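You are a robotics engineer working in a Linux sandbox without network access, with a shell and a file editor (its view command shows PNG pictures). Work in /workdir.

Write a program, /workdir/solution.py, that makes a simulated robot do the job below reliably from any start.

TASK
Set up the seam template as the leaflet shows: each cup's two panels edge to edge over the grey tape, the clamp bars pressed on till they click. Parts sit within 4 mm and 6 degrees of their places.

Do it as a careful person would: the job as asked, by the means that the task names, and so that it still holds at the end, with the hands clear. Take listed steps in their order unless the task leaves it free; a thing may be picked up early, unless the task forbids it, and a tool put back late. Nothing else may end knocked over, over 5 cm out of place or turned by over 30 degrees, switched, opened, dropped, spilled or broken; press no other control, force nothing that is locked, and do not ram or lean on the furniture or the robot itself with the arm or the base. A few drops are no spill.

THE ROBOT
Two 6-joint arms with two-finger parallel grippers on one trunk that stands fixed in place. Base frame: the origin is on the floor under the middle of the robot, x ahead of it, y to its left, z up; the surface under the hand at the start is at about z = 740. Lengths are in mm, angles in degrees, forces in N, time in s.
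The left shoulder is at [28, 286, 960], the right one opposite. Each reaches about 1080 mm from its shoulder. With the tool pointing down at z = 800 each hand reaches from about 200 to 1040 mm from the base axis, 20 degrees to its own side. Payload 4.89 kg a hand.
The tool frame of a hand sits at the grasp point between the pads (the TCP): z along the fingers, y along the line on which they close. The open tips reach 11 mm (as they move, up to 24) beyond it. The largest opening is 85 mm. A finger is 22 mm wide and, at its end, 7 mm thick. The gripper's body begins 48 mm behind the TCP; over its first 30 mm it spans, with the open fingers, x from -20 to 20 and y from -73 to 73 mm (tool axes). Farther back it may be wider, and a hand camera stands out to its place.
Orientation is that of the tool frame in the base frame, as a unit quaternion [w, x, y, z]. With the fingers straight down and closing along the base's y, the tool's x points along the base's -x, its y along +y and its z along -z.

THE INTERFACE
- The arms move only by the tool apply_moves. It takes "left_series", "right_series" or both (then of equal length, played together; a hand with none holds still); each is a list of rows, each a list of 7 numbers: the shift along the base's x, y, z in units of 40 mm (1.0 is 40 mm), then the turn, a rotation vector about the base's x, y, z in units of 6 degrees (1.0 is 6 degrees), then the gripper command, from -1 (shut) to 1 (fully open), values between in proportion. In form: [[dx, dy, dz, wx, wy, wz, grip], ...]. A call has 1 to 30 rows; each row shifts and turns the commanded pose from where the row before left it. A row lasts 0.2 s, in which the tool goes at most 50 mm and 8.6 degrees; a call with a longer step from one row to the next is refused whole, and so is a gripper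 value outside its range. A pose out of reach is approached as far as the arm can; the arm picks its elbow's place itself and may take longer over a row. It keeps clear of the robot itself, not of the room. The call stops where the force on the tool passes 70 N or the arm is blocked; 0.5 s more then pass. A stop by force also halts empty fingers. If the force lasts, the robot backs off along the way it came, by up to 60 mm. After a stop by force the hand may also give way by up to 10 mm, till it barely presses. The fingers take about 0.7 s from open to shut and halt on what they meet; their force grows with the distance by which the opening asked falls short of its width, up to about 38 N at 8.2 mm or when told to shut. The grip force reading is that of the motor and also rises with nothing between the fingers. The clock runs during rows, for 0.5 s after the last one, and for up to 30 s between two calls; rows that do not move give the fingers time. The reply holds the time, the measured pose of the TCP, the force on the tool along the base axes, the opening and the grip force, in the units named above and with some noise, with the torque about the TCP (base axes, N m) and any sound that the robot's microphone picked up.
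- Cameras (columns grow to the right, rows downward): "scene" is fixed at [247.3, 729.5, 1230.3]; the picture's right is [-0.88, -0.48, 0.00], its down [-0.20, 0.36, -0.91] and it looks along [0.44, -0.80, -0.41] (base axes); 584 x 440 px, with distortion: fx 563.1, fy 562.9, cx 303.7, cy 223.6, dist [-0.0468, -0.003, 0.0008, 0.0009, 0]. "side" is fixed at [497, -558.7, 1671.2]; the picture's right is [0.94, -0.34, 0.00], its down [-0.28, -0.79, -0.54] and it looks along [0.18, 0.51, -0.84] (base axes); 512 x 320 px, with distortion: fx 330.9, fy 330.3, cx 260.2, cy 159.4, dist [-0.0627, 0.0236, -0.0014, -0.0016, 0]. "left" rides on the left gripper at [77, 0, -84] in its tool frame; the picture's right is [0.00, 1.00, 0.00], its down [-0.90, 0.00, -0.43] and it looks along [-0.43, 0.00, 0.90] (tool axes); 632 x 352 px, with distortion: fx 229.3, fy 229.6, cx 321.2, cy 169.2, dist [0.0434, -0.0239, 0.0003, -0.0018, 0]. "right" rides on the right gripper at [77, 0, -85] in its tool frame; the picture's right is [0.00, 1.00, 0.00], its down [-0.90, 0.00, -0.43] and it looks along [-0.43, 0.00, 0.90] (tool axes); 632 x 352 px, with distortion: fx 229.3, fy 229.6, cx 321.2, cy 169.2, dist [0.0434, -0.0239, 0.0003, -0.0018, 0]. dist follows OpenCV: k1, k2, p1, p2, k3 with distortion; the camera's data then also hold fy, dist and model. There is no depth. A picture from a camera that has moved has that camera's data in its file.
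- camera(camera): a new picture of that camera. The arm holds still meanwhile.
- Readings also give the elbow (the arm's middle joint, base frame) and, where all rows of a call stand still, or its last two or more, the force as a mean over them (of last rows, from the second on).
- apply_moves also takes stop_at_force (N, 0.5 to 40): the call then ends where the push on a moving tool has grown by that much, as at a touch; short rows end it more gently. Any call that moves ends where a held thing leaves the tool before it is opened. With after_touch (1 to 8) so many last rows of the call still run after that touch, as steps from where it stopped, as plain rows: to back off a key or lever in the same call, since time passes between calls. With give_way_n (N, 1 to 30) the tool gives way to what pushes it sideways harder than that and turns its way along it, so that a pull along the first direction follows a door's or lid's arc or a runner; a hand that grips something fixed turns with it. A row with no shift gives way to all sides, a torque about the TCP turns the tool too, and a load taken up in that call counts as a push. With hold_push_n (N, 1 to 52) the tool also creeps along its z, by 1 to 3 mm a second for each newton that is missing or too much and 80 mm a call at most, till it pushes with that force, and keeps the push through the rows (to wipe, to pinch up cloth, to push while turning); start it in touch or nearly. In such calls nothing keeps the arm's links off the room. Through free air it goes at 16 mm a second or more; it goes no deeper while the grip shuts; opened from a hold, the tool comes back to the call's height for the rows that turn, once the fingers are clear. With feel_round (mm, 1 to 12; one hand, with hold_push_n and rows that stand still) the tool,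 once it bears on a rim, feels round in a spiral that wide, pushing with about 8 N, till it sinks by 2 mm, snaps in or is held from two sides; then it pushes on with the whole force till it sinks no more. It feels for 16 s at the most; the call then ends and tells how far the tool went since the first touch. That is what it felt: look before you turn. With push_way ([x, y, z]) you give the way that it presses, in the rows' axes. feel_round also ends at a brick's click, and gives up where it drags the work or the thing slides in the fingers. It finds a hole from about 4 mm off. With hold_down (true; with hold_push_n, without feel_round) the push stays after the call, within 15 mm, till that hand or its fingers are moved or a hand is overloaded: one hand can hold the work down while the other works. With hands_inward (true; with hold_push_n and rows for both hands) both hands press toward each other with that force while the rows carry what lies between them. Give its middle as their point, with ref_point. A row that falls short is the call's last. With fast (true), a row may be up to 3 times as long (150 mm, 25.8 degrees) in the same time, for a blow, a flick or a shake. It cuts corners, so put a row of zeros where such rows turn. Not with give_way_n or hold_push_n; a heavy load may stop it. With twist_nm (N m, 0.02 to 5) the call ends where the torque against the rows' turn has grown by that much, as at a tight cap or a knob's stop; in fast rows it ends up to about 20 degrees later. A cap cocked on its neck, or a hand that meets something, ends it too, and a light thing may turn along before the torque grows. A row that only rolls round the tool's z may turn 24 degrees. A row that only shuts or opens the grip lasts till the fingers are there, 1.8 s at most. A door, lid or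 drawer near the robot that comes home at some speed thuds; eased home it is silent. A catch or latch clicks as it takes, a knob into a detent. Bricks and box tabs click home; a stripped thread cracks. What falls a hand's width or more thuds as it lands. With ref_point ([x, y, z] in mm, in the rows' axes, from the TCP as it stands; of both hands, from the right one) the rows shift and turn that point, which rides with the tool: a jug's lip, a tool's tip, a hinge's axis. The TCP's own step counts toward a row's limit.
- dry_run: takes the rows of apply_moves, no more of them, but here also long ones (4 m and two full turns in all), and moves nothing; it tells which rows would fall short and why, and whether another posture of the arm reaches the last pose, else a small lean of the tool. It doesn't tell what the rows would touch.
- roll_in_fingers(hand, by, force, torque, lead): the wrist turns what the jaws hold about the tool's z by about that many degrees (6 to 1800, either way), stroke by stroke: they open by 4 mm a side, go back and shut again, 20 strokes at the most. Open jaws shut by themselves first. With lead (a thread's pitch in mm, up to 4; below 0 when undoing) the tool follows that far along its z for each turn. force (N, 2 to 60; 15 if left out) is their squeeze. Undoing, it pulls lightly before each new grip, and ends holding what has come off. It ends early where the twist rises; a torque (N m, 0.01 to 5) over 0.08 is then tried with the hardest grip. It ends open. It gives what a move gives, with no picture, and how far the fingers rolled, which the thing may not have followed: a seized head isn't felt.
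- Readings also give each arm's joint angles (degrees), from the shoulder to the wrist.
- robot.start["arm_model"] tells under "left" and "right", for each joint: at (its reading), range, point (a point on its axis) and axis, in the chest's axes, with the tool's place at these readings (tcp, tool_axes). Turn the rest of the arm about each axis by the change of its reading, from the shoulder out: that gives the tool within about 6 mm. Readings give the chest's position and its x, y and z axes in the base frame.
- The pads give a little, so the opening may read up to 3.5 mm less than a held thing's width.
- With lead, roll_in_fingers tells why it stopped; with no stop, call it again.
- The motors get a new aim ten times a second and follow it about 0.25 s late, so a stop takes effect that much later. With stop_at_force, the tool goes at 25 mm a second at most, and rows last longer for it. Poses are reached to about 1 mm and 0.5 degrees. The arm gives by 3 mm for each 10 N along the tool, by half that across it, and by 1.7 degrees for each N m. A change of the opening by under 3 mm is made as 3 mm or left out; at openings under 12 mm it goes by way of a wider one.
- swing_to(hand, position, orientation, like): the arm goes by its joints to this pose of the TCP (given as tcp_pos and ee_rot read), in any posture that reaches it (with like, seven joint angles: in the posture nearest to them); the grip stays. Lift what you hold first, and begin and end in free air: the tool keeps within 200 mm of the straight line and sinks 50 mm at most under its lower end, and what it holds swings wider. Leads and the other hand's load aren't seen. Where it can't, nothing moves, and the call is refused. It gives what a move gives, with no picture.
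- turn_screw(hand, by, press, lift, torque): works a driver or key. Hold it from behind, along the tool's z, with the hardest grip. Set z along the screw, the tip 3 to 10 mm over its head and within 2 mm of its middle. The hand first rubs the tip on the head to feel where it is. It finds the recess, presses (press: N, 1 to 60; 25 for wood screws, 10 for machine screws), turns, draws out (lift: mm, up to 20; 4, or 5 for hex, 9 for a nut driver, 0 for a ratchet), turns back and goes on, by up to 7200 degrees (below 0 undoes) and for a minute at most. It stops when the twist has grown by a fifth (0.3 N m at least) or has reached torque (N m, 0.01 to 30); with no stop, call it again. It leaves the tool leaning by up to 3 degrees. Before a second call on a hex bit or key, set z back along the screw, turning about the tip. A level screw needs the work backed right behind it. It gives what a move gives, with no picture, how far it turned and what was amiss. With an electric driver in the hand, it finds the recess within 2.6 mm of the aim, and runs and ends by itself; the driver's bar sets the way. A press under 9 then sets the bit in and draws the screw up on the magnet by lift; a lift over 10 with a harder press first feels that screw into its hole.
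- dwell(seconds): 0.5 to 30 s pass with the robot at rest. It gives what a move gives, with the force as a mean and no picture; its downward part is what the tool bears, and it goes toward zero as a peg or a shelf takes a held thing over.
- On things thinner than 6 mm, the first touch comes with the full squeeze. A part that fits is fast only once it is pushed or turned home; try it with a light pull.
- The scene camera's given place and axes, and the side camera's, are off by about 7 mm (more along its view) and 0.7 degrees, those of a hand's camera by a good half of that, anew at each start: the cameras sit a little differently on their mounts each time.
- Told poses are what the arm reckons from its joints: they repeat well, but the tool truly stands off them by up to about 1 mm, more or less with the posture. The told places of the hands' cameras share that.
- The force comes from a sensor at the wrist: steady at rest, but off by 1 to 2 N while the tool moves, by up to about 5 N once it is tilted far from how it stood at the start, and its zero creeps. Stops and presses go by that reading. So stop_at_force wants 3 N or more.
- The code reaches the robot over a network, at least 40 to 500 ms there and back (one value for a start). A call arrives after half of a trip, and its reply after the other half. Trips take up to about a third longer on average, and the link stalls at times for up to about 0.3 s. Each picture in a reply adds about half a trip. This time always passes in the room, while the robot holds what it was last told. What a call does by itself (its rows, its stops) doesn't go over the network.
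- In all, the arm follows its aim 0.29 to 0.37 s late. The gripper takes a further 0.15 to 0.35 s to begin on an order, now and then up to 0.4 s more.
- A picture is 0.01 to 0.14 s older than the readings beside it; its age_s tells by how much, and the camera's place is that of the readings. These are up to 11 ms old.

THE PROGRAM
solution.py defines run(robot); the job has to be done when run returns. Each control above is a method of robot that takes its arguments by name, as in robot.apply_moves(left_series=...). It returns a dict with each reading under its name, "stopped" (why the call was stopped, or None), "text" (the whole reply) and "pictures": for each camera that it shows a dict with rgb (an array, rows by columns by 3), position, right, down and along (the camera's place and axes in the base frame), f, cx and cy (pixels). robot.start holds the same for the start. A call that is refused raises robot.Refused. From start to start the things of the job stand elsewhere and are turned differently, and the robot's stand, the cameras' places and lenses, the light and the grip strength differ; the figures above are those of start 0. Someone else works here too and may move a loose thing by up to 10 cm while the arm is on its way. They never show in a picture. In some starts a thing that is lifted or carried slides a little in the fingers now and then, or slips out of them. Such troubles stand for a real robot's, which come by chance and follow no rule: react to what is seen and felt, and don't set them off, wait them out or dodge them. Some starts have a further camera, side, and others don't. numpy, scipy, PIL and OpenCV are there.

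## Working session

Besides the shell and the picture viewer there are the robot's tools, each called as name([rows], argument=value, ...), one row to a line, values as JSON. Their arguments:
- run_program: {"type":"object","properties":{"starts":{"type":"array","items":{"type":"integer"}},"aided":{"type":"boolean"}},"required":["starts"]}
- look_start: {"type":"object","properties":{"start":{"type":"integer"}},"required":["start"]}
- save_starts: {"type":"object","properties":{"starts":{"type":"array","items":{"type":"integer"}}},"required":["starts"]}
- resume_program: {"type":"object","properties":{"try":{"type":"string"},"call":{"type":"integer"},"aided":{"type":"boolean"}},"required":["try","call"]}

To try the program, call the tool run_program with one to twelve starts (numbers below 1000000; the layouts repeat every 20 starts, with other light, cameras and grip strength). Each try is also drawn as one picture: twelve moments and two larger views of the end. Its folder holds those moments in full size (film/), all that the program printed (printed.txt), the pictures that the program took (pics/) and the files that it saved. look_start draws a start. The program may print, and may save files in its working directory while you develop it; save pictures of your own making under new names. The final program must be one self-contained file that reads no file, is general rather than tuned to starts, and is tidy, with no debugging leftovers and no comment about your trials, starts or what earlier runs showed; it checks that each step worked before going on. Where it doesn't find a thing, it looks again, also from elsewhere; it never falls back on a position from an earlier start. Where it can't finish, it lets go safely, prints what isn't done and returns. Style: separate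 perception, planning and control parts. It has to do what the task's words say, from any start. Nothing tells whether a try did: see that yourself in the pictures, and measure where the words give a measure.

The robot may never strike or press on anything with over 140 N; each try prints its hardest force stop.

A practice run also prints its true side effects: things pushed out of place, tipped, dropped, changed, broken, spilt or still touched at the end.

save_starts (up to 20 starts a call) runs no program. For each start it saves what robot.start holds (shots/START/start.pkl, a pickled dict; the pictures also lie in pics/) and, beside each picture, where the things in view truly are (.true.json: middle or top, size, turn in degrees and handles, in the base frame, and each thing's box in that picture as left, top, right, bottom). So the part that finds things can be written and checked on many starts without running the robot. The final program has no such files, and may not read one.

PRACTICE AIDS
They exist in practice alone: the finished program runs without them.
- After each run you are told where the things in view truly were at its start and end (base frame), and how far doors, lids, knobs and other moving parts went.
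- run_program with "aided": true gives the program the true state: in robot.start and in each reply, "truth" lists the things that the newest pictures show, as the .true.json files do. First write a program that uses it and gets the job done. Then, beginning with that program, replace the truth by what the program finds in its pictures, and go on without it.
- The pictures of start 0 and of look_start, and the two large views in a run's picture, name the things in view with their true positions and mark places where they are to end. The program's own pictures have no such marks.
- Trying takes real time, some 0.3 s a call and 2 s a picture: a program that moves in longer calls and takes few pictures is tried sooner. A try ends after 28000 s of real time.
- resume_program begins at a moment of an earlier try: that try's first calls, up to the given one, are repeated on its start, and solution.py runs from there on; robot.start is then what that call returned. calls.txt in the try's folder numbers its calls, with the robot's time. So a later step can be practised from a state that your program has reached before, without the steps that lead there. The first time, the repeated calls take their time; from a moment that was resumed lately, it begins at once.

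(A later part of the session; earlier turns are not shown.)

run_program(starts=[1040,1041,1042,1043,1044,1045,1046,1047,1048,1049])

```text
start 1040: the program ran to its end; ended at 596 s after 267 calls; force stops 0; side effects: none; picture: runs/035_start1040/film.png
truly, at the start (base frame, mm): wide cup panel middle [795.0, 225.0, 758.0], turned -90.0 degrees; slim cup panel middle [795.0, -415.0, 758.0], turned -90.0 degrees; wide cup panel middle [795.0, 325.0, 758.0], turned -90.0 degrees; slim cup panel middle [640.0, -365.0, 758.0], turned -90.0 degrees; wide cup panel middle [640.0, 275.0, 758.0], turned -90.0 degrees; slim cup panel middle [795.0, -315.0, 758.0], turned -90.0 degrees; clamp bar middle [662.0, 60.0, 757.0], turned 0.0 degrees; clamp bar middle [662.0, -150.0, 757.0], turned 0.0 degrees; clamp bar middle [620.0, 60.0, 757.0], turned 0.0 degrees; clamp bar middle [610.0, -286.0, 757.0], turned -108.0 degrees; clamp bar middle [541.0, 102.0, 749.0], turned 176.0 degrees; clamp bar middle [578.0, -150.0, 757.0], turned 0.0 degrees; seam template board middle [720.0, -45.0, 748.0], turned -90.0 degrees; seam template middle [785.0, -45.0, 759.0], turned -90.0 degrees
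truly, at the end (base frame, mm): wide cup panel middle [784.0, 113.0, 758.0], turned -90.0 degrees; slim cup panel middle [786.0, 65.0, 758.0], turned -90.0 degrees; wide cup panel middle [786.0, -17.0, 758.0], turned -90.0 degrees; slim cup panel middle [786.0, -65.0, 758.0], turned -90.0 degrees; wide cup panel middle [786.0, -147.0, 758.0], turned -90.0 degrees; slim cup panel middle [785.0, -195.0, 758.0], turned -90.0 degrees; clamp bar middle [785.0, -197.0, 771.0], turned 90.0 degrees; clamp bar middle [785.0, -153.0, 771.0], turned -90.0 degrees; clamp bar middle [785.0, 63.0, 771.0], turned 90.0 degrees; clamp bar middle [785.0, -23.0, 771.0], turned -90.0 degrees; clamp bar middle [785.0, 107.0, 771.0], turned 90.0 degrees; clamp bar middle [785.0, -67.0, 771.0], turned 90.0 degrees
The template is set up.

start 1041: the program ran to its end; ended at 709 s after 300 calls; force stops 0; side effects: none; picture: runs/035_start1041/film.png
truly, at the start (base frame, mm): wide cup panel middle [795.0, 275.0, 758.0], turned -90.0 degrees; slim cup panel middle [795.0, -365.0, 758.0], turned -90.0 degrees; wide cup panel middle [795.0, 375.0, 758.0], turned -90.0 degrees; slim cup panel middle [640.0, -315.0, 758.0], turned -90.0 degrees; wide cup panel middle [640.0, 325.0, 758.0], turned -90.0 degrees; slim cup panel middle [795.0, -265.0, 758.0], turned -90.0 degrees; clamp bar middle [662.0, 110.0, 757.0], turned 0.0 degrees; clamp bar middle [662.0, -100.0, 757.0], turned 0.0 degrees; clamp bar middle [620.0, 110.0, 757.0], turned 0.0 degrees; clamp bar middle [620.0, -100.0, 757.0], turned 0.0 degrees; clamp bar middle [569.0, 62.0, 757.0], turned -166.0 degrees; clamp bar middle [548.0, -127.0, 755.0], turned 171.0 degrees; seam template board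 middle [720.0, 5.0, 748.0], turned -90.0 degrees; seam template middle [785.0, 5.0, 759.0], turned -90.0 degrees; seam template leaflet middle [1038.0, -67.0, 873.0], turned -101.0 degrees
truly, at the end (base frame, mm): wide cup panel middle [784.0, 161.0, 758.0], turned -90.0 degrees; slim cup panel middle [785.0, 114.0, 758.0], turned -90.0 degrees; wide cup panel middle [785.0, 33.0, 758.0], turned -90.0 degrees; slim cup panel middle [785.0, -15.0, 758.0], turned -90.0 degrees; wide cup panel middle [784.0, -97.0, 758.0], turned -90.0 degrees; slim cup panel middle [785.0, -145.0, 758.0], turned -90.0 degrees; clamp bar middle [785.0, -147.0, 771.0], turned 90.0 degrees; clamp bar middle [785.0, -103.0, 771.0], turned -90.0 degrees; clamp bar middle [785.0, 113.0, 771.0], turned 90.0 degrees; clamp bar middle [785.0, -17.0, 771.0], turned 90.0 degrees; clamp bar middle [785.0, 157.0, 771.0], turned -90.0 degrees; clamp bar middle [785.0, 27.0, 771.0], turned 90.0 degrees
Trying again: the pink panels have moved.
The template is set up.

start 1042: the program ran to its end; ended at 588 s after 269 calls; force stops 0; side effects: none; picture: runs/035_start1042/film.png
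truly, at the start (base frame, mm): wide cup panel middle [795.0, 275.0, 758.0], turned -90.0 degrees; slim cup panel middle [795.0, -365.0, 758.0], turned -90.0 degrees; wide cup panel middle [795.0, 375.0, 758.0], turned -90.0 degrees; slim cup panel middle [640.0, -315.0, 758.0], turned -90.0 degrees; wide cup panel middle [640.0, 325.0, 758.0], turned -90.0 degrees; slim cup panel middle [795.0, -265.0, 758.0], turned -90.0 degrees; clamp bar middle [662.0, 110.0, 757.0], turned 0.0 degrees; clamp bar middle [662.0, -100.0, 757.0], turned 0.0 degrees; clamp bar middle [620.0, 110.0, 757.0], turned 0.0 degrees; clamp bar middle [620.0, -100.0, 757.0], turned 0.0 degrees; clamp bar middle [578.0, 110.0, 757.0], turned 0.0 degrees; clamp bar middle [578.0, -100.0, 757.0], turned 0.0 degrees; seam template board middle [720.0, 5.0, 748.0], turned -90.0 degrees; seam template middle [785.0, 5.0, 759.0], turned -90.0 degrees
truly, at the end (base frame, mm): wide cup panel middle [785.0, 163.0, 758.0], turned -90.0 degrees; slim cup panel middle [786.0, 115.0, 758.0], turned -90.0 degrees; wide cup panel middle [786.0, 31.0, 758.0], turned -90.0 degrees; slim cup panel middle [785.0, -17.0, 758.0], turned -90.0 degrees; wide cup panel middle [785.0, -97.0, 758.0], turned -89.0 degrees; slim cup panel middle [785.0, -145.0, 758.0], turned -89.0 degrees; clamp bar middle [785.0, -147.0, 771.0], turned 90.0 degrees; clamp bar middle [785.0, -103.0, 771.0], turned 90.0 degrees; clamp bar middle [785.0, 113.0, 771.0], turned 90.0 degrees; clamp bar middle [785.0, -17.0, 771.0], turned 90.0 degrees; clamp bar middle [785.0, 157.0, 771.0], turned 90.0 degrees; clamp bar middle [785.0, 27.0, 771.0], turned 90.0 degrees
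The template is set up.

start 1043: the program ran to its end; ended at 626 s after 274 calls; force stops 0; side effects: none; picture: runs/035_start1043/film.png
truly, at the start (base frame, mm): wide cup panel middle [795.0, 275.0, 758.0], turned -90.0 degrees; slim cup panel middle [795.0, -365.0, 758.0], turned -90.0 degrees; wide cup panel middle [795.0, 375.0, 758.0], turned -90.0 degrees; slim cup panel middle [640.0, -315.0, 758.0], turned -90.0 degrees; wide cup panel middle [640.0, 325.0, 758.0], turned -90.0 degrees; slim cup panel middle [795.0, -265.0, 758.0], turned -90.0 degrees; clamp bar middle [662.0, 110.0, 757.0], turned 0.0 degrees; clamp bar middle [662.0, -100.0, 757.0], turned 0.0 degrees; clamp bar middle [620.0, 110.0, 757.0], turned 0.0 degrees; clamp bar middle [620.0, -100.0, 757.0], turned 0.0 degrees; clamp bar middle [578.0, 110.0, 757.0], turned 0.0 degrees; clamp bar middle [552.0, -114.0, 755.0], turned 9.0 degrees; seam template board middle [720.0, 5.0, 748.0], turned -90.0 degrees; seam template middle [785.0, 5.0, 759.0], turned -90.0 degrees
truly, at the end (base frame, mm): wide cup panel middle [785.0, 161.0, 758.0], turned -90.0 degrees; slim cup panel middle [785.0, 114.0, 758.0], turned -90.0 degrees; wide cup panel middle [785.0, 33.0, 758.0], turned -90.0 degrees; slim cup panel middle [785.0, -15.0, 758.0], turned -90.0 degrees; wide cup panel middle [786.0, -97.0, 758.0], turned -90.0 degrees; slim cup panel middle [785.0, -145.0, 758.0], turned -90.0 degrees; clamp bar middle [785.0, -147.0, 771.0], turned -90.0 degrees; clamp bar middle [785.0, -103.0, 771.0], turned 90.0 degrees; clamp bar middle [785.0, 113.0, 771.0], turned 90.0 degrees; clamp bar middle [785.0, -17.0, 771.0], turned 90.0 degrees; clamp bar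 middle [785.0, 157.0, 771.0], turned 90.0 degrees; clamp bar middle [785.0, 27.0, 771.0], turned 90.0 degrees
The template is set up.

start 1044: the program ran to its end; ended at 580 s after 270 calls; force stops 0; side effects: none; picture: runs/035_start1044/film.png
truly, at the start (base frame, mm): wide cup panel middle [695.0, 275.0, 758.0], turned -90.0 degrees; slim cup panel middle [695.0, -365.0, 758.0], turned -90.0 degrees; wide cup panel middle [695.0, 375.0, 758.0], turned -90.0 degrees; slim cup panel middle [540.0, -315.0, 758.0], turned -90.0 degrees; wide cup panel middle [540.0, 325.0, 758.0], turned -90.0 degrees; slim cup panel middle [695.0, -265.0, 758.0], turned -90.0 degrees; clamp bar middle [562.0, 110.0, 757.0], turned 0.0 degrees; clamp bar middle [562.0, -100.0, 757.0], turned 0.0 degrees; clamp bar middle [520.0, 110.0, 757.0], turned 0.0 degrees; clamp bar middle [525.0, -126.0, 757.0], turned -177.0 degrees; clamp bar middle [478.0, 110.0, 757.0], turned 0.0 degrees; clamp bar middle [478.0, -100.0, 757.0], turned 0.0 degrees; seam template middle [685.0, 5.0, 759.0], turned -90.0 degrees; seam template board middle [620.0, 5.0, 748.0], turned -90.0 degrees
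truly, at the end (base frame, mm): wide cup panel middle [684.0, 163.0, 758.0], turned -90.0 degrees; slim cup panel middle [686.0, 115.0, 758.0], turned -90.0 degrees; wide cup panel middle [685.0, 33.0, 758.0], turned -90.0 degrees; slim cup panel middle [685.0, -15.0, 758.0], turned -90.0 degrees; wide cup panel middle [685.0, -98.0, 758.0], turned -90.0 degrees; slim cup panel middle [685.0, -146.0, 758.0], turned -90.0 degrees; clamp bar middle [685.0, -147.0, 771.0], turned 90.0 degrees; clamp bar middle [685.0, -103.0, 771.0], turned 90.0 degrees; clamp bar middle [684.0, 113.0, 771.0], turned 90.0 degrees; clamp bar middle [685.0, -17.0, 771.0], turned -90.0 degrees; clamp bar middle [684.0, 157.0, 771.0], turned 90.0 degrees; clamp bar middle [685.0, 27.0, 771.0], turned 90.0 degrees
The template is set up.

start 1045: the program ran to its end; ended at 593 s after 265 calls; force stops 0; side effects: none; picture: runs/035_start1045/film.png
truly, at the start (base frame, mm): wide cup panel middle [795.0, 275.0, 758.0], turned -90.0 degrees; slim cup panel middle [795.0, -365.0, 758.0], turned -90.0 degrees; wide cup panel middle [795.0, 375.0, 758.0], turned -90.0 degrees; slim cup panel middle [640.0, -315.0, 758.0], turned -90.0 degrees; wide cup panel middle [640.0, 325.0, 758.0], turned -90.0 degrees; slim cup panel middle [795.0, -265.0, 758.0], turned -90.0 degrees; clamp bar middle [655.0, 80.0, 757.0], turned -178.0 degrees; clamp bar middle [662.0, -100.0, 757.0], turned 0.0 degrees; clamp bar middle [620.0, 110.0, 757.0], turned 0.0 degrees; clamp bar middle [620.0, -100.0, 757.0], turned 0.0 degrees; clamp bar middle [578.0, 110.0, 757.0], turned 0.0 degrees; clamp bar middle [586.0, -74.0, 757.0], turned 0.0 degrees; seam template board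 middle [720.0, 5.0, 748.0], turned -90.0 degrees; seam template middle [785.0, 5.0, 759.0], turned -90.0 degrees
truly, at the end (base frame, mm): wide cup panel middle [785.0, 162.0, 758.0], turned -90.0 degrees; slim cup panel middle [786.0, 115.0, 758.0], turned -90.0 degrees; wide cup panel middle [785.0, 32.0, 758.0], turned -90.0 degrees; slim cup panel middle [785.0, -15.0, 758.0], turned -90.0 degrees; wide cup panel middle [786.0, -98.0, 758.0], turned -90.0 degrees; slim cup panel middle [785.0, -145.0, 758.0], turned -90.0 degrees; clamp bar middle [785.0, -147.0, 771.0], turned -90.0 degrees; clamp bar middle [785.0, -103.0, 771.0], turned -90.0 degrees; clamp bar middle [785.0, 113.0, 771.0], turned 90.0 degrees; clamp bar middle [785.0, -17.0, 771.0], turned -90.0 degrees; clamp bar middle [785.0, 157.0, 771.0], turned 90.0 degrees; clamp bar middle [785.0, 27.0, 771.0], turned 90.0 degrees
The template is set up.

start 1046: the program ran to its end; ended at 581 s after 282 calls; force stops 0; side effects: none; picture: runs/035_start1046/film.png
truly, at the start (base frame, mm): wide cup panel middle [795.0, 325.0, 758.0], turned -90.0 degrees; slim cup panel middle [795.0, -315.0, 758.0], turned -90.0 degrees; wide cup panel middle [795.0, 425.0, 758.0], turned -90.0 degrees; slim cup panel middle [640.0, -265.0, 758.0], turned -90.0 degrees; wide cup panel middle [640.0, 375.0, 758.0], turned -90.0 degrees; slim cup panel middle [795.0, -215.0, 758.0], turned -90.0 degrees; clamp bar middle [662.0, 160.0, 757.0], turned 0.0 degrees; clamp bar middle [662.0, -50.0, 757.0], turned 0.0 degrees; clamp bar middle [623.0, 213.0, 757.0], turned -174.0 degrees; clamp bar middle [620.0, -50.0, 757.0], turned 0.0 degrees; clamp bar middle [578.0,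 160.0, 757.0], turned 0.0 degrees; clamp bar middle [578.0, -50.0, 757.0], turned 0.0 degrees; seam template board middle [720.0, 55.0, 748.0], turned -90.0 degrees; seam template middle [785.0, 55.0, 759.0], turned -90.0 degrees
truly, at the end (base frame, mm): wide cup panel middle [784.0, 212.0, 758.0], turned -90.0 degrees; slim cup panel middle [785.0, 164.0, 758.0], turned -90.0 degrees; wide cup panel middle [785.0, 83.0, 758.0], turned -90.0 degrees; slim cup panel middle [785.0, 35.0, 758.0], turned -90.0 degrees; wide cup panel middle [785.0, -48.0, 758.0], turned -89.0 degrees; slim cup panel middle [785.0, -96.0, 758.0], turned -89.0 degrees; clamp bar middle [785.0, 77.0, 771.0], turned 90.0 degrees; clamp bar middle [785.0, -97.0, 771.0], turned 90.0 degrees; clamp bar middle [785.0, 163.0, 771.0], turned -90.0 degrees; clamp bar middle [785.0, -53.0, 771.0], turned 90.0 degrees; clamp bar middle [785.0, 207.0, 771.0], turned 90.0 degrees; clamp bar middle [785.0, 33.0, 771.0], turned 90.0 degrees
The template is set up.

start 1047: the program ran to its end; ended at 591 s after 268 calls; force stops 0; side effects: none; picture: runs/035_start1047/film.png
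truly, at the start (base frame, mm): wide cup panel middle [745.0, 325.0, 758.0], turned -90.0 degrees; slim cup panel middle [745.0, -315.0, 758.0], turned -90.0 degrees; wide cup panel middle [745.0, 425.0, 758.0], turned -90.0 degrees; slim cup panel middle [590.0, -265.0, 758.0], turned -90.0 degrees; wide cup panel middle [590.0, 375.0, 758.0], turned -90.0 degrees; slim cup panel middle [745.0, -215.0, 758.0], turned -90.0 degrees; clamp bar middle [613.0, -25.0, 757.0], turned 2.0 degrees; clamp bar middle [493.0, -1.0, 749.0], turned 176.0 degrees; clamp bar middle [580.0, 244.0, 757.0], turned -174.0 degrees; clamp bar middle [570.0, -50.0, 757.0], turned 0.0 degrees; clamp bar middle [521.0, 179.0, 757.0], turned 173.0 degrees; clamp bar middle [558.0, -183.0, 757.0], turned 90.0 degrees; seam template board middle [670.0, 55.0, 748.0], turned -90.0 degrees; seam template middle [735.0, 55.0, 759.0], turned -90.0 degrees
truly, at the end (base frame, mm): wide cup panel middle [735.0, 212.0, 758.0], turned -90.0 degrees; slim cup panel middle [735.0, 164.0, 758.0], turned -90.0 degrees; wide cup panel middle [734.0, 83.0, 758.0], turned -90.0 degrees; slim cup panel middle [736.0, 35.0, 758.0], turned -90.0 degrees; wide cup panel middle [735.0, -48.0, 758.0], turned -90.0 degrees; slim cup panel middle [735.0, -96.0, 758.0], turned -90.0 degrees; clamp bar middle [735.0, -97.0, 771.0], turned 90.0 degrees; clamp bar middle [735.0, 77.0, 771.0], turned 90.0 degrees; clamp bar middle [735.0, 163.0, 771.0], turned -90.0 degrees; clamp bar middle [735.0, -53.0, 771.0], turned 90.0 degrees; clamp bar middle [735.0, 207.0, 771.0], turned 90.0 degrees; clamp bar middle [735.0, 33.0, 771.0], turned 90.0 degrees
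The template is set up.

start 1048: the program ran to its end; ended at 637 s after 291 calls; force stops 0; side effects: none; picture: runs/035_start1048/film.png
truly, at the start (base frame, mm): wide cup panel middle [795.0, 325.0, 758.0], turned -90.0 degrees; slim cup panel middle [795.0, -315.0, 758.0], turned -90.0 degrees; wide cup panel middle [795.0, 425.0, 758.0], turned -90.0 degrees; slim cup panel middle [640.0, -265.0, 758.0], turned -90.0 degrees; wide cup panel middle [640.0, 375.0, 758.0], turned -90.0 degrees; slim cup panel middle [795.0, -215.0, 758.0], turned -90.0 degrees; clamp bar middle [662.0, 160.0, 757.0], turned 0.0 degrees; clamp bar middle [662.0, -50.0, 757.0], turned 0.0 degrees; clamp bar middle [614.0, 298.0, 757.0], turned 100.0 degrees; clamp bar middle [620.0, -50.0, 757.0], turned 0.0 degrees; clamp bar middle [607.0, 157.0, 757.0], turned 9.0 degrees; clamp bar middle [578.0, -50.0, 757.0], turned 0.0 degrees; seam template board middle [720.0, 55.0, 748.0], turned -90.0 degrees; seam template middle [785.0, 55.0, 759.0], turned -90.0 degrees
truly, at the end (base frame, mm): wide cup panel middle [785.0, 213.0, 758.0], turned -90.0 degrees; slim cup panel middle [785.0, 165.0, 758.0], turned -90.0 degrees; wide cup panel middle [786.0, 82.0, 758.0], turned -90.0 degrees; slim cup panel middle [785.0, 35.0, 758.0], turned -90.0 degrees; wide cup panel middle [786.0, -47.0, 758.0], turned -90.0 degrees; slim cup panel middle [785.0, -95.0, 758.0], turned -90.0 degrees; clamp bar middle [785.0, 77.0, 771.0], turned 90.0 degrees; clamp bar middle [785.0, -97.0, 771.0], turned 90.0 degrees; clamp bar middle [785.0, 207.0, 771.0], turned 90.0 degrees; clamp bar middle [785.0, -53.0, 771.0], turned 90.0 degrees; clamp bar middle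 [785.0, 163.0, 771.0], turned 90.0 degrees; clamp bar middle [785.0, 33.0, 771.0], turned 90.0 degrees
The template is set up.

start 1049: the program ran to its end; ended at 612 s after 301 calls; force stops 0; side effects: none; picture: runs/035_start1049/film.png
truly, at the start (base frame, mm): wide cup panel middle [695.0, 275.0, 758.0], turned -90.0 degrees; slim cup panel middle [695.0, -365.0, 758.0], turned -90.0 degrees; wide cup panel middle [695.0, 375.0, 758.0], turned -90.0 degrees; slim cup panel middle [540.0, -315.0, 758.0], turned -90.0 degrees; wide cup panel middle [540.0, 325.0, 758.0], turned -90.0 degrees; slim cup panel middle [695.0, -265.0, 758.0], turned -90.0 degrees; clamp bar middle [562.0, 110.0, 757.0], turned 0.0 degrees; clamp bar middle [562.0, -100.0, 757.0], turned 0.0 degrees; clamp bar middle [520.0, 110.0, 757.0], turned 0.0 degrees; clamp bar middle [520.0, -100.0, 757.0], turned 0.0 degrees; clamp bar middle [478.0, 110.0, 757.0], turned 0.0 degrees; clamp bar middle [478.0, -100.0, 757.0], turned 0.0 degrees; seam template middle [685.0, 5.0, 759.0], turned -90.0 degrees; seam template board middle [620.0, 5.0, 748.0], turned -90.0 degrees; seam template leaflet middle [955.0, 77.0, 873.0], turned -100.0 degrees
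truly, at the end (base frame, mm): wide cup panel middle [685.0, 162.0, 758.0], turned -90.0 degrees; slim cup panel middle [685.0, 114.0, 758.0], turned -90.0 degrees; wide cup panel middle [685.0, 33.0, 758.0], turned -90.0 degrees; slim cup panel middle [686.0, -15.0, 758.0], turned -90.0 degrees; wide cup panel middle [686.0, -96.0, 758.0], turned -90.0 degrees; slim cup panel middle [685.0, -143.0, 758.0], turned -90.0 degrees; clamp bar middle [685.0, -147.0, 771.0], turned 90.0 degrees; clamp bar middle [685.0, -103.0, 771.0], turned 90.0 degrees; clamp bar middle [685.0, 113.0, 771.0], turned 90.0 degrees; clamp bar middle [685.0, -17.0, 771.0], turned 90.0 degrees; clamp bar middle [685.0, 157.0, 771.0], turned 90.0 degrees; clamp bar middle [685.0, 27.0, 771.0], turned 90.0 degrees
The template is set up.
```

```bash
cd /workdir && cat seq.py m3.py; for r in 1041 1048 1049 1046; do echo "== $r"; python seq.py 035_start$r; cat runs/035_start$r/printed.txt; done
```

```text
import sys,glob,json,numpy as np
d='runs/'+sys.argv[1]
fs=sorted((f[:-5] for f in glob.glob(d+'/pics/*.json') if '/000_' not in f and '.true' not in f),key=lambda f:int(f.split('/')[-1].split('_')[0]))
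print('; '.join('%s %s'%(f.split('/')[-1][:5],np.round(json.load(open(f+'.json'))['position']).astype(int).tolist()) for f in fs[10:]).replace(', ',','))
import sys,glob,cv2,numpy as np
ims=[]
for a in sys.argv[1:]:
    run,n=a.split(':'); im=cv2.imread(glob.glob(f'runs/{run}/pics/{int(n):03d}_*.png')[0]); cv2.putText(im,a[-9:],(5,20),0,0.6,(0,0,255),2); ims.append(im)
if len(ims)%2: ims.append(ims[0]*0)
cv2.imwrite('tmp/a.png',np.vstack([np.hstack(ims[i:i+2]) for i in range(0,len(ims),2)]))
== 1041
044_l [697,274,905]; 053_l [688,161,887]; 061_l [708,134,904]; 066_r [729,-364,908]; 075_r [717,99,891]; 085_l [708,137,906]; 094_l [709,134,905]; 097_l [696,374,905]; 105_l [687,33,887]; 113_l [708,5,905]; 118_r [574,-314,909]; 126_r [717,-29,890]; 134_r [707,5,906]; 143_r [706,6,906]; 148_l [542,326,905]; 156_l [686,-99,887]; 165_r [708,-125,906]; 167_r [728,-265,909]; 174_r [718,-160,890]; 182_r [707,-124,906]; 184_r [706,5,906]; 193_r [708,-124,906]; 198_l [551,137,910]; 205_l [709,157,900]; 214_l [621,188,911]; 222_l [709,113,906]; 231_r [518,-206,903]; 234_r [473,-199,929]; 242_r [706,28,906]; 252_r [621,-26,912]; 260_r [706,-16,906]; 271_r [661,-176,913]; 279_r [706,-101,905]; 289_r [660,-175,951]; 291_r [704,-123,970]; 293_r [636,-124,1011]; 295_r [536,6,1012]; 297_r [706,-123,971]; 300_r [707,-125,907]; 302_r [660,-178,911]; 309_r [706,-102,905]; 318_r [664,186,912]; 325_r [706,-146,905]; 335_r [707,-124,907]; 337_r [706,6,905]; 341_l [708,136,906]
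Trying again: the pink panels have moved.
The template is set up.
== 1048
046_l [697,325,906]; 055_l [687,212,887]; 063_l [710,186,906]; 068_r [717,-315,908]; 077_r [705,111,889]; 088_l [720,113,908]; 097_l [721,149,890]; 105_l [708,185,905]; 115_l [709,185,905]; 117_l [697,425,905]; 126_l [687,82,887]; 134_l [709,55,906]; 139_r [574,-265,908]; 147_r [718,21,889]; 154_r [707,56,906]; 163_r [706,54,905]; 168_l [542,376,906]; 176_l [686,-50,888]; 183_l [708,-75,904]; 188_r [729,-216,907]; 195_r [719,-112,890]; 203_r [706,-74,906]; 212_r [707,-75,905]; 216_l [540,285,911]; 224_l [708,207,900]; 235_l [596,234,910]; 242_l [709,164,904]; 252_l [664,84,911]; 254_l [587,160,970]; 257_l [578,259,911]; 264_l [709,78,903]; 275_r [578,27,912]; 283_r [707,34,906]; 293_r [620,26,911]; 301_r [707,-53,905]; 311_r [662,23,912]; 318_r [706,-96,905]; 326_r [706,-74,906]; 329_r [707,55,906]; 333_l [708,184,905]
The template is set up.
== 1049
045_l [596,276,905]; 054_l [586,162,888]; 062_l [608,136,905]; 067_r [630,-368,908]; 076_r [617,95,889]; 085_r [608,132,906]; 095_r [608,133,906]; 100_l [595,376,906]; 108_l [586,31,887]; 116_l [608,6,905]; 121_r [474,-317,908]; 130_r [619,-31,889]; 138_r [608,5,905]; 147_r [608,4,906]; 152_l [440,326,905]; 160_l [587,-99,887]; 167_l [608,-124,905]; 172_r [629,-266,908]; 179_r [619,-162,890]; 187_r [608,-126,905]; 196_r [608,-126,906]; 204_r [610,-158,910]; 206_r [620,-161,909]; 213_r [618,-163,889]; 221_r [608,-126,906]; 230_r [608,-126,906]; 234_l [478,188,911]; 242_l [608,157,900]; 250_l [518,188,912]; 258_l [607,115,905]; 270_r [478,-24,911]; 278_r [609,24,904]; 287_r [520,-24,913]; 295_r [609,-19,905]; 307_r [564,-26,912]; 314_r [608,-106,903]; 323_r [563,187,911]; 330_r [610,-149,905]; 338_r [608,-126,906]; 341_r [608,4,906]; 343_r [608,133,906]
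The template is set up.
== 1046
044_l [697,325,904]; 053_l [688,211,887]; 061_l [709,185,905]; 066_r [717,-313,907]; 075_r [703,112,889]; 085_l [719,113,907]; 093_l [720,149,889]; 101_l [709,185,905]; 111_l [709,185,905]; 113_l [696,425,905]; 121_l [687,81,886]; 129_l [708,55,905]; 134_r [574,-264,907]; 142_r [716,22,889]; 150_r [706,56,905]; 159_r [707,56,906]; 163_l [542,375,905]; 171_l [686,-51,887]; 180_l [708,-74,904]; 185_r [728,-214,907]; 192_r [716,-110,889]; 200_r [706,-74,905]; 209_r [706,-74,906]; 213_l [579,236,911]; 221_l [709,207,899]; 232_l [617,290,910]; 239_l [709,164,905]; 249_l [664,236,910]; 257_l [708,78,905]; 267_r [577,25,911]; 274_r [705,34,904]; 283_r [621,25,912]; 290_r [705,-53,906]; 300_r [664,25,911]; 307_r [706,-96,903]; 316_r [705,-74,905]; 318_r [707,55,906]; 322_l [708,184,906]
The template is set up.
```

View /workdir/runs/035_start1041/film.png

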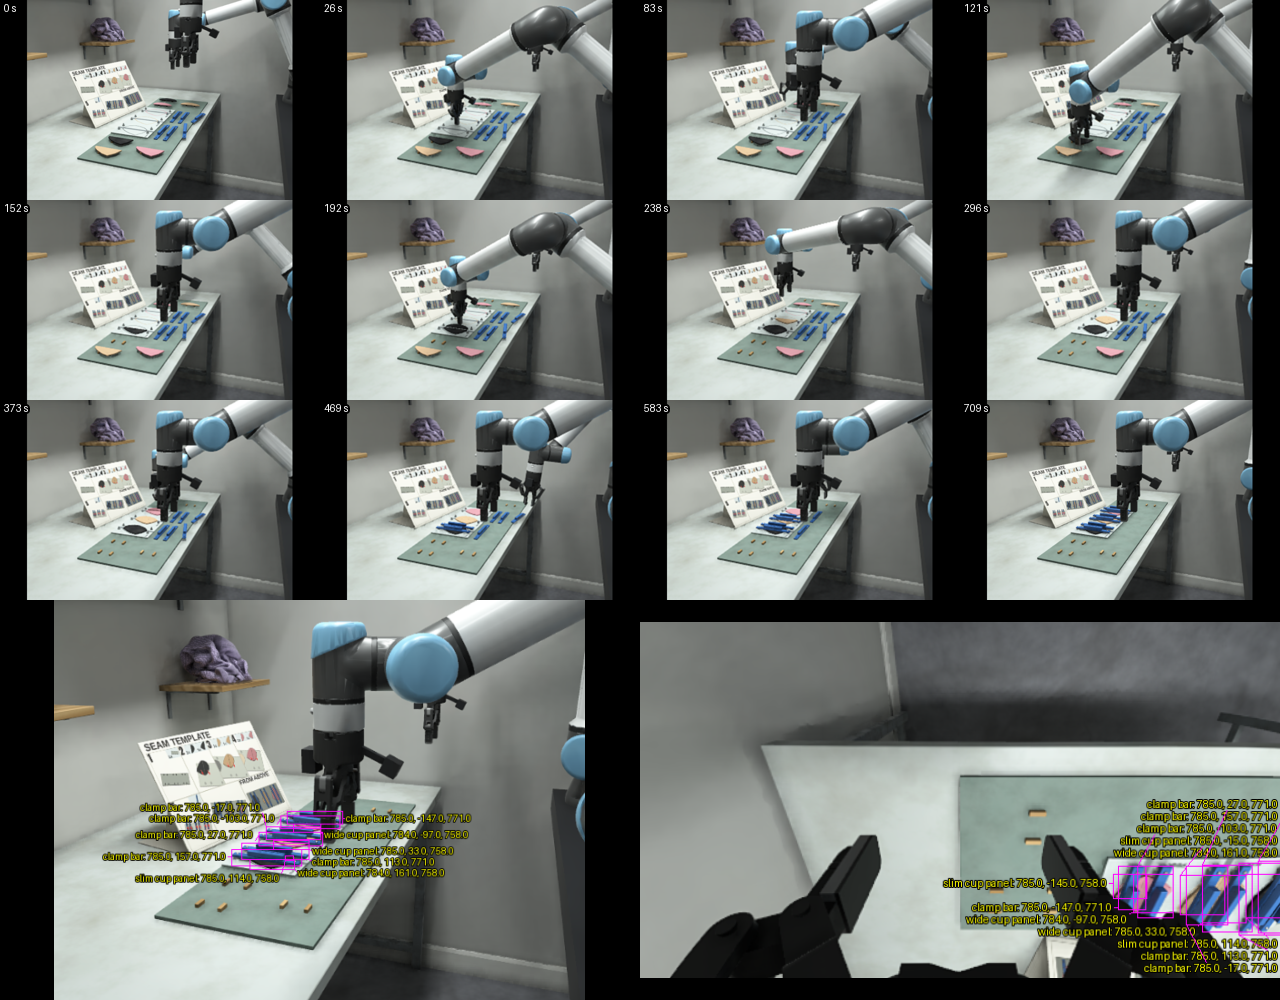

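```bash
cd /workdir && python m3.py 035_start1041:193 035_start1041:279 035_start1041:289 035_start1041:291 035_start1041:293 035_start1041:300; sed -n 340,680p src/b_perception.py; cat seamset.py
```

```text
# ---- Panels and bars ------------------------------------------------------------------

# For each colour: a mix of red, green and blue that falls at a part's edge, the least that it
# is inside the edge, the most that it is outside, whether the sides look like the top, and by
# how many pixels blur makes the part look larger.
EdgeRule = namedtuple("EdgeRule", "mix inside outside with_sides swell")
EDGE_RULES = {"black": EdgeRule((-1 / 3, -1 / 3, -1 / 3), -0.28, 0.0, True, -0.25),
              "beige": EdgeRule((1, 0, -1), 0.14, 1.0, False, 0.15),
              "pink": EdgeRule((1, -1, 0), 0.13, 1.0, False, 0.15),
              "blue": EdgeRule((-0.5, -0.5, 1), 0.06, 0.07, True, 0.15)}


def colour_mask(rgb, colour):
    """Which of these white-balanced colours are the named one."""
    red, green, blue = np.moveaxis(np.maximum(rgb, 0) + 0.02, -1, 0)
    if colour == "blue":
        return (blue > 1.45 * red) & (blue > 1.2 * green) & (blue > red + 0.1)
    if colour == "pink":
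        return (red > 0.3) & (red > 1.22 * green) & (blue > 0.94 * green)
    if colour == "beige":
        return (red > 0.3) & (red > 1.06 * green) & (blue < 0.9 * green)
    return (green < 0.32) & (2 * green < red + blue + 0.012) & (np.abs(blue - red) < 0.07)


def face_shares(view, scene, part, pose):
    """The share of the part's top that the view shows, and the share of that with its colour."""
    prism = part.shape.prisms[-1]
    middle = prism.corners.mean(0)
    places = carry(pose, np.vstack([middle + k * (prism.points - middle) for k in (0.3, 0.65)]))
    seen = view.shows(places) & (view.entry(scene.solids(part), places, 0.0) > 1)
    if not seen.any():
        return 0.0, 0.0
    colours = view.sample(cv2.blur(view.rgb, (3, 3)), view.project(places[seen]))
    return seen.mean(), colour_mask(colours, part.colour).mean()


@lru_cache(maxsize=None)
def top_face(prism):
    """The prism's top, with the strip of its shaded sides that blends with it in a picture."""
    return Prism(prism.outline, prism.top - 2.0, prism.top)


def silhouette(prisms, eye):
    """The edge points that plainly bound these prisms as seen from the eye: places, tangents
    and outward directions."""
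    rims = []
    for prism in prisms:
        rim = prism.rim(eye)
        outer = np.ones(len(rim[0]), bool)
        for other in prisms:
            if other is not prism:
                outer &= np.isinf(other.entry(eye, rim[0], 3.0))
        rims.append([column[outer] for column in rim])
    return [np.vstack(column) for column in zip(*rims)]


def band_round(view, scene, part, pixels):
    """A panel blends with the printed outline of its colour, and a black one with a dark gap
    beside the plate: an edge anywhere in such a band shows at the band's outer border. Give how
    many pixels the band reaches inward and outward from each pixel (0 outside the bands)."""
    inward, outward = np.zeros((2, len(pixels)))
    if part.shape is BAR:
        return inward, outward
    places = view.ground(pixels, scene.template[2, 3])
    scale = view.picture["f"] / norm(places - view.eye, axis=1)
    places = carry(inv(scene.template), places)
    bands = [(PRINTED_CUP.plan_distance(places - (0, CUPS[part.colour], 0)), PRINT_HALF_WIDTH)]
    if part.colour == "black":
        bands.append((DARK_GAP / 2 - PLATE.plan_distance(places), DARK_GAP / 2))
    for beyond, half_width in bands:
        beyond, half_width = beyond * scale, half_width * scale
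        within = np.abs(beyond) < half_width + BLUR
        inward = np.where(within, half_width + BLUR + beyond, inward)
        outward = np.where(within, np.maximum(half_width - beyond, 0), outward)
    return inward, outward


def fit_part(views, scene, part, guess, slack, reaches=(6, 3, 1.5), pivot=None):
    """Fit a part's outline, leaving out where other parts hide it or look like it."""
    rule = EDGE_RULES[part.colour]
    prisms = part.shape.prisms if rule.with_sides else [top_face(part.shape.prisms[0])]
    solids, alike = scene.solids(part), scene.solids(part, part.colour)
    margin = 0.0 if part.shape is BAR else 2.0
    images = {view: view.rgb @ np.float32(rule.mix) for view in views}

    def find_edges(view, pose, reach):
        points, tangents, outward = silhouette(prisms, carry(inv(pose), view.eye))
        places = carry(pose, points)
        free = view.shows(places) & (view.entry(solids, places, margin) > 0.995)
        free &= np.isinf(view.entry(alike, places, 2.0))
        if not free.any():
            return Edges(view, points[free], np.zeros((0, 2)), np.zeros((0, 2)), 0)
        pixels, normals = picture_normals(view, pose, points[free], tangents[free], outward[free])
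        spread = band_round(view, scene, part, pixels)[1][:, None] / 2
        pixels, reach = pixels + normals * spread, reach + spread
        values, offsets = profiles(view, images[view], pixels, normals, reach.max())
        level = slope(values, 0.7, 0)
        deep, inner, outer = (np.roll(level, round(by / PROFILE_STEP), 1) for by in (4, 2.5, -2.5))
        likely = (np.minimum(deep, inner) > rule.inside) & (outer < rule.outside)
        shift, found = nearest_peaks(-slope(values, 0.7), likely, offsets, reach, 0.015)
        pixels = pixels + normals * np.where(found, shift - rule.swell, 0.7)[:, None]
        give = band_round(view, scene, part, pixels)[0]
        return Edges(view, points[free][found], pixels[found], normals[found],
                     (found | (give == 0)).sum(), give[found])

    fit = fit_pose(find_edges, views, guess, slack, reaches, pivot)
    coloured = face_shares(views[0], scene, part, fit.pose)[1]
    shaded = 0.3 if part.held else 0.0
    if fit.count < FEWEST_EDGES or coloured < 0.6 - shaded:
        return fit._replace(support=0.0)
    return fit


def search_part(view, scene, part):
    """Guesses of the part's pose from a view, the likeliest first, leaving out the known parts."""
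    cell, height = 2.0, scene.template[2, 3] + (BOARD.top if part.shape is BAR else PLATE.top)
    places, rgb, shown = view.plan(height + 5, cell, min(1.6 * (view.eye[2] - height), 420))
    marked = colour_mask(rgb, part.colour) & shown
    shown[marked] = np.isinf(view.entry(scene.solids(part), places[marked], 3.0))
    evidence = np.float32(np.where(marked, 1, -1) * shown)
    prism = part.shape.prisms[0]
    size = 2 * int(np.abs(prism.outline).max() / cell + 8) + 1

    @lru_cache(maxsize=None)
    def draw(yaw):
        inside = draw_outline(np.zeros((size, size), np.float32), prism.outline, yaw, cell, 1.0)
        ring = cv2.dilate(inside, np.ones((11, 11))) - cv2.dilate(inside, np.ones((3, 3)))
        return 0.5 * (inside / inside.sum() - ring / ring.sum())

    yaws = range(0, 180, 4) if part.shape is BAR else range(0, 360, 5)
    for _ in range(3):
        if (evidence > 0).sum() * cell ** 2 < 0.4 * cv2.contourArea(np.float32(prism.outline)):
            return
        score, at, yaw = best_match(evidence, draw, yaws)
        if score < 0.45:
            return
        guess = frame(*places[at][:2], height, yaw)
        yield guess
        evidence[prism.plan_distance(carry(inv(guess), places)) < 3] = 0


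# ---- The scene ------------------------------------------------------------------------


class Scene:
    """What is known of the template and the loose parts, brought up to date by each view."""

    def __init__(self):
        self.template = None
        self.pairs = {colour: (Part(WIDE, colour), Part(SLIM, colour)) for colour in CUPS}
        self.bars = [Part(BAR, "blue") for _ in SEATS]
        self.parts = [panel for pair in self.pairs.values() for panel in pair] + self.bars

    def others(self, part=None):
        return [other for other in self.parts if other.pose is not None and other is not part]

    def solids(self, but=None, colour=None):
        """The solids of the known parts but one, of any colour or of the given one."""
        return [solid for part in self.others(but) if colour in (None, part.colour)
                for solid in part.solids()]

    def neighbours(self, part):
        """The loose parts that lie within a finger's room of this one."""
        return [other for other in self.others(part) if not other.clamped
                and clearance(part.solids()[0], other.solids()[0]) < 25]

    def doubt(self):
        """Something may have moved the loose parts a little: they all need a new close look."""
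        for part in self.parts:
            part.checked = False

    def on_template(self, part):
        """The part's pose in the template's frame."""
        return inv(self.template) @ part.pose

    def is_over(self, prism, place, margin=0.0):
        return prism.plan_distance(carry(inv(self.template), place)) <= margin

    def surface_under(self, place):
        """The height of the plate, the board or the table there, in the template's frame."""
        tops = [prism.top for prism in (PLATE, BOARD) if self.is_over(prism, place)]
        return max(tops, default=BOARD.bottom)

    def room_for(self, solids, part):
        """How much room the solids have beside what stands higher than their undersides, and
        the part that leaves them the least (None for the template). The given part doesn't
        count."""
        things = [(other, solid) for other in self.others(part) for solid in other.solids()]
        things += [(None, (prism, self.template @ place)) for prism, place in FIXTURES]
        boxes = np.array([box_round(thing) for _, thing in things])
        rooms = [Room(20.0, None)]
        for solid in solids:
            low, high = box_round(solid)
            nearby = ((boxes[:, 1] > low - (20, 20, -1.5)) & (boxes[:, 0] < high + 20)).all(1)
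            rooms += [Room(clearance(solid, thing), owner)
                      for owner, thing in compress(things, nearby)]
        return min(rooms, key=lambda room: room.size)

    def lies_free(self, part, pose):
        """Whether the part, resting at this pose, has one flat surface under it and no more."""
        corners = part.corners(pose)
        height = corners[:, 2].min() - self.template[2, 3]
        return (all(abs(self.surface_under(corner) - height) < 1 for corner in corners)
                and self.room_for(part.solids(pose), part).size > -2)

    def update(self, view):
        """Parts that went astray are looked for first, as they may hide others."""
        self.track_template(view)
        self.search_missing(view, [part for part in self.parts if part.last_pose is not None])
        doubtful = [part for part in self.others() if not self.track(view, part)]
        for part in doubtful:
            part.lose()
        self.search_missing(view, [part for part in self.parts
                                   if part in doubtful or part.last_pose is None])
        for part in doubtful:
            if part.pose is None and face_shares(view, self, part, part.last_pose)[1] > 0.7:
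                part.pose = part.last_pose

    def track_template(self, view):
        """Refit the template; what lies on it goes along."""
        fit = refind_template(view, self.template, self.solids(), ON_A_LEVEL)
        if fit is None:
            return
        pose = levelled(fit.pose, self.template[2, 3])
        for part in self.others():
            if not part.held and self.is_over(PLATE, part.middle()):
                part.pose = pose @ self.on_template(part)
        self.template = pose

    def track(self, view, part):
        """False if the view speaks against the part's place. Its colour tells that; a panel on
        the template is also followed by its edges where enough of them show from close by."""
        if part.held or part.clamped:
            return True
        seen, coloured = face_shares(view, self, part, part.pose)
        if seen < 0.65:
            return True
        sight = view.eye - part.middle()
        close = norm(sight) < 210 and sight[2] > norm(sight[:2])
        if part.shape is BAR or not (close and self.is_over(PLATE, part.middle())):
            return coloured > 0.45
        fit = fit_part([view], self, part, part.pose, ON_A_LEVEL)
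        if fit.count < FEWEST_EDGES and coloured > 0.95:
            return True
        if fit.support < GOOD_FIT:
            fit = self.locate([view], part, part.pose)
        if fit.support >= GOOD_FIT and not is_near(fit.pose, part.pose, 3.0, 3.0):
            part.pose, part.checked = fit.pose, False
        return fit.support >= GOOD_FIT

    def bears_out(self, view, bar):
        """Whether the view shows the bar where it is taken to be, with neither end standing up."""
        level, free = (fit_part([view], self, bar, bar.pose, slack)
                       for slack in (ON_A_LEVEL, ANYHOW))
        ends = carry(inv(bar.pose) @ free.pose, [(-PIN_ALONG, 0, 0), (PIN_ALONG, 0, 0)])
        return (level.support >= 0.5 and ends[:, 2].max() < ALLOWED_SHIFT
                and is_near(level.pose, bar.pose, ALLOWED_SHIFT, ALLOWED_TURN))

    def search(self, view, part):
        """Look all over the view for the part. While its mate is missing too, one panel of a pair
        could be taken for the other, so the fit then has to be sure."""
        lone = all(mate.pose is None for mate in self.pairs.get(part.colour, ()))
        least = SURE_FIT if lone and part.shape is not BAR else GOOD_FIT
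        for guess in search_part(view, self, part):
            fit = self.locate([view], part, guess)
            middle = part.middle(fit.pose)
            if (fit.support >= least and view.shows(part.corners(fit.pose)).mean() >= 0.7
                    and norm(middle - view.eye) < SIGHT and self.is_over(BOARD, middle, STRAY)):
                part.pose, part.checked = fit.pose, False
                return True
        return False

    def search_missing(self, view, parts):
        fruitless = set()
        for part in sorted(parts, key=lambda part: part.shape is not BAR):
            kind = part.shape.name, part.colour
            if part.pose is None and kind not in fruitless and not self.search(view, part):
                fruitless.add(kind)

    def levels_for(self, part, pose):
        """The heights at which the part may rest about there, the likeliest first. Beside the
        plate, the panels are kept on risers as high as the plate."""
        place = part.middle(pose)
        if not self.is_over(BOARD, place):
            levels = BOARD.bottom, BOARD.top
        elif self.is_over(PLATE, place):
            levels = PLATE.top, PIN_SHOULDER
        else:
            levels = (BOARD.top, PLATE.top) if part.shape is BAR else (PLATE.top, BOARD.top)
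        return self.template[2, 3] + np.array(levels)

    def locate(self, views, part, guess):
        """Fit a part: resting on the likeliest surface, unless it fits much better otherwise. A
        bar's shaded sides can make it seem rolled, so one that lies free is taken to rest."""
        best, starts, reaches = None, [guess], (9, 6, 4, 2.5, 1.5)
        levels = self.levels_for(part, guess)
        rests = [(level, 0, np.eye(4)) for level in levels]
        if part.shape is BAR:
            rests += [(levels[0], turn, ON_ITS_SIDE) for turn in (0, 180)]
        for level, turn, attitude in rests:
            start = part.resting(level, yaw_of(guess) + turn, attitude, views[0].eye,
                                 part.middle(guess))
            fit = fit_part(views, self, part, start, ON_A_LEVEL, reaches, levelled(start, level))
            starts.append(fit.pose)
            if best is None or fit.support > best.support + 0.06:
                best = fit
            if best.support > 0.94:
                break
        if best.support >= SURE_FIT:
            return best
        fits = [fit_part(views, self, part, start, ANYHOW, reaches) for start in starts]
        free = max((fit for fit in fits if part.corners(fit.pose)[:, 2].min() > levels.min() - 11
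                    and part.middle(fit.pose)[2] > levels.min() - 2),
                   key=lambda fit: fit.support, default=best)
        if (is_near(free.pose, best.pose, 2.5, 3.0)
                or part.shape is BAR and best.support > 0.6 and self.lies_free(part, best.pose)):
            return best._replace(support=max(best.support, free.support))
        return free if free.support > best.support + 0.1 else best

    def locate_held(self, view, part):
        """Fit a part in the fingers, where it may have slid or swung; None if it isn't there."""
        pivot = view.tool @ frame(z=tip_reach(view.gap) - 3)
        best = fit_part([view], self, part, part.pose, AS_GRIPPED, (4, 2.5, 1.5), pivot)
        for slide, swing in sorted(product((0, -8, 8), (0, -9, 9, -18, 18)), key=norm):
            if best.support >= SURE_FIT:
                break
            guess = pivot @ frame(x=slide, pitch=swing) @ inv(pivot) @ part.pose
            fit = fit_part([view], self, part, guess, SLID_IN_GRIP, (8, 5, 3, 1.5), pivot)
            if fit.support > best.support + 0.08:
                best = fit
        return best.pose if best.support >= GOOD_FIT else None
from off import *
import os
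cases=[]
for d in sorted(glob.glob('runs/0*_start*')):
    if not os.path.exists(d+'/log.pkl') or int(d[5:8])<12: continue
    try: L=load(d[5:])
    except Exception as ex: continue
    for n,e in L.items():
        if not e.get('truth') or e['template'] is None or e['gap']<80 or 'cam' not in e: continue
        if not os.path.exists(e['base']+'.json'): continue
        pos=np.array(json.load(open(e['base']+'.json'))['position']); T=e['template']
        for i,(c,y) in enumerate(CUPS.items()):
            cup=T@frame(y=y); rel=carry(inv(cup),pos)
            if abs(rel[1])>6 or abs(abs(rel[0])-77)>8 or not 140<rel[2]<156: continue
            P=e['parts'][2*i:2*i+2]
            if any(p[0] is None or p[1] or p[2] for p in P): continue
            tr=[]
            for sh in (WIDE,SLIM):
                t=[q for q in tposes(e,sh) if norm(q[:2,3]-cup[:2,3])<5.5 and abs(q[2,3]-756)<1]
                if t: tr.append(t[0])
            if len(tr)==2: cases.append(dict(e,run=d[5:],colour=c,true=tr))
print(len(cases),Counter(c['colour'] for c in cases),Counter(c['run'][:3] for c in cases))
pickle.dump(cases,open('seams.pkl','wb'))
print(np.round(np.percentile([(inv(c['true'][1])@c['true'][0])[1,3] for c in cases],[0,10,50,90,100]),2))
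```

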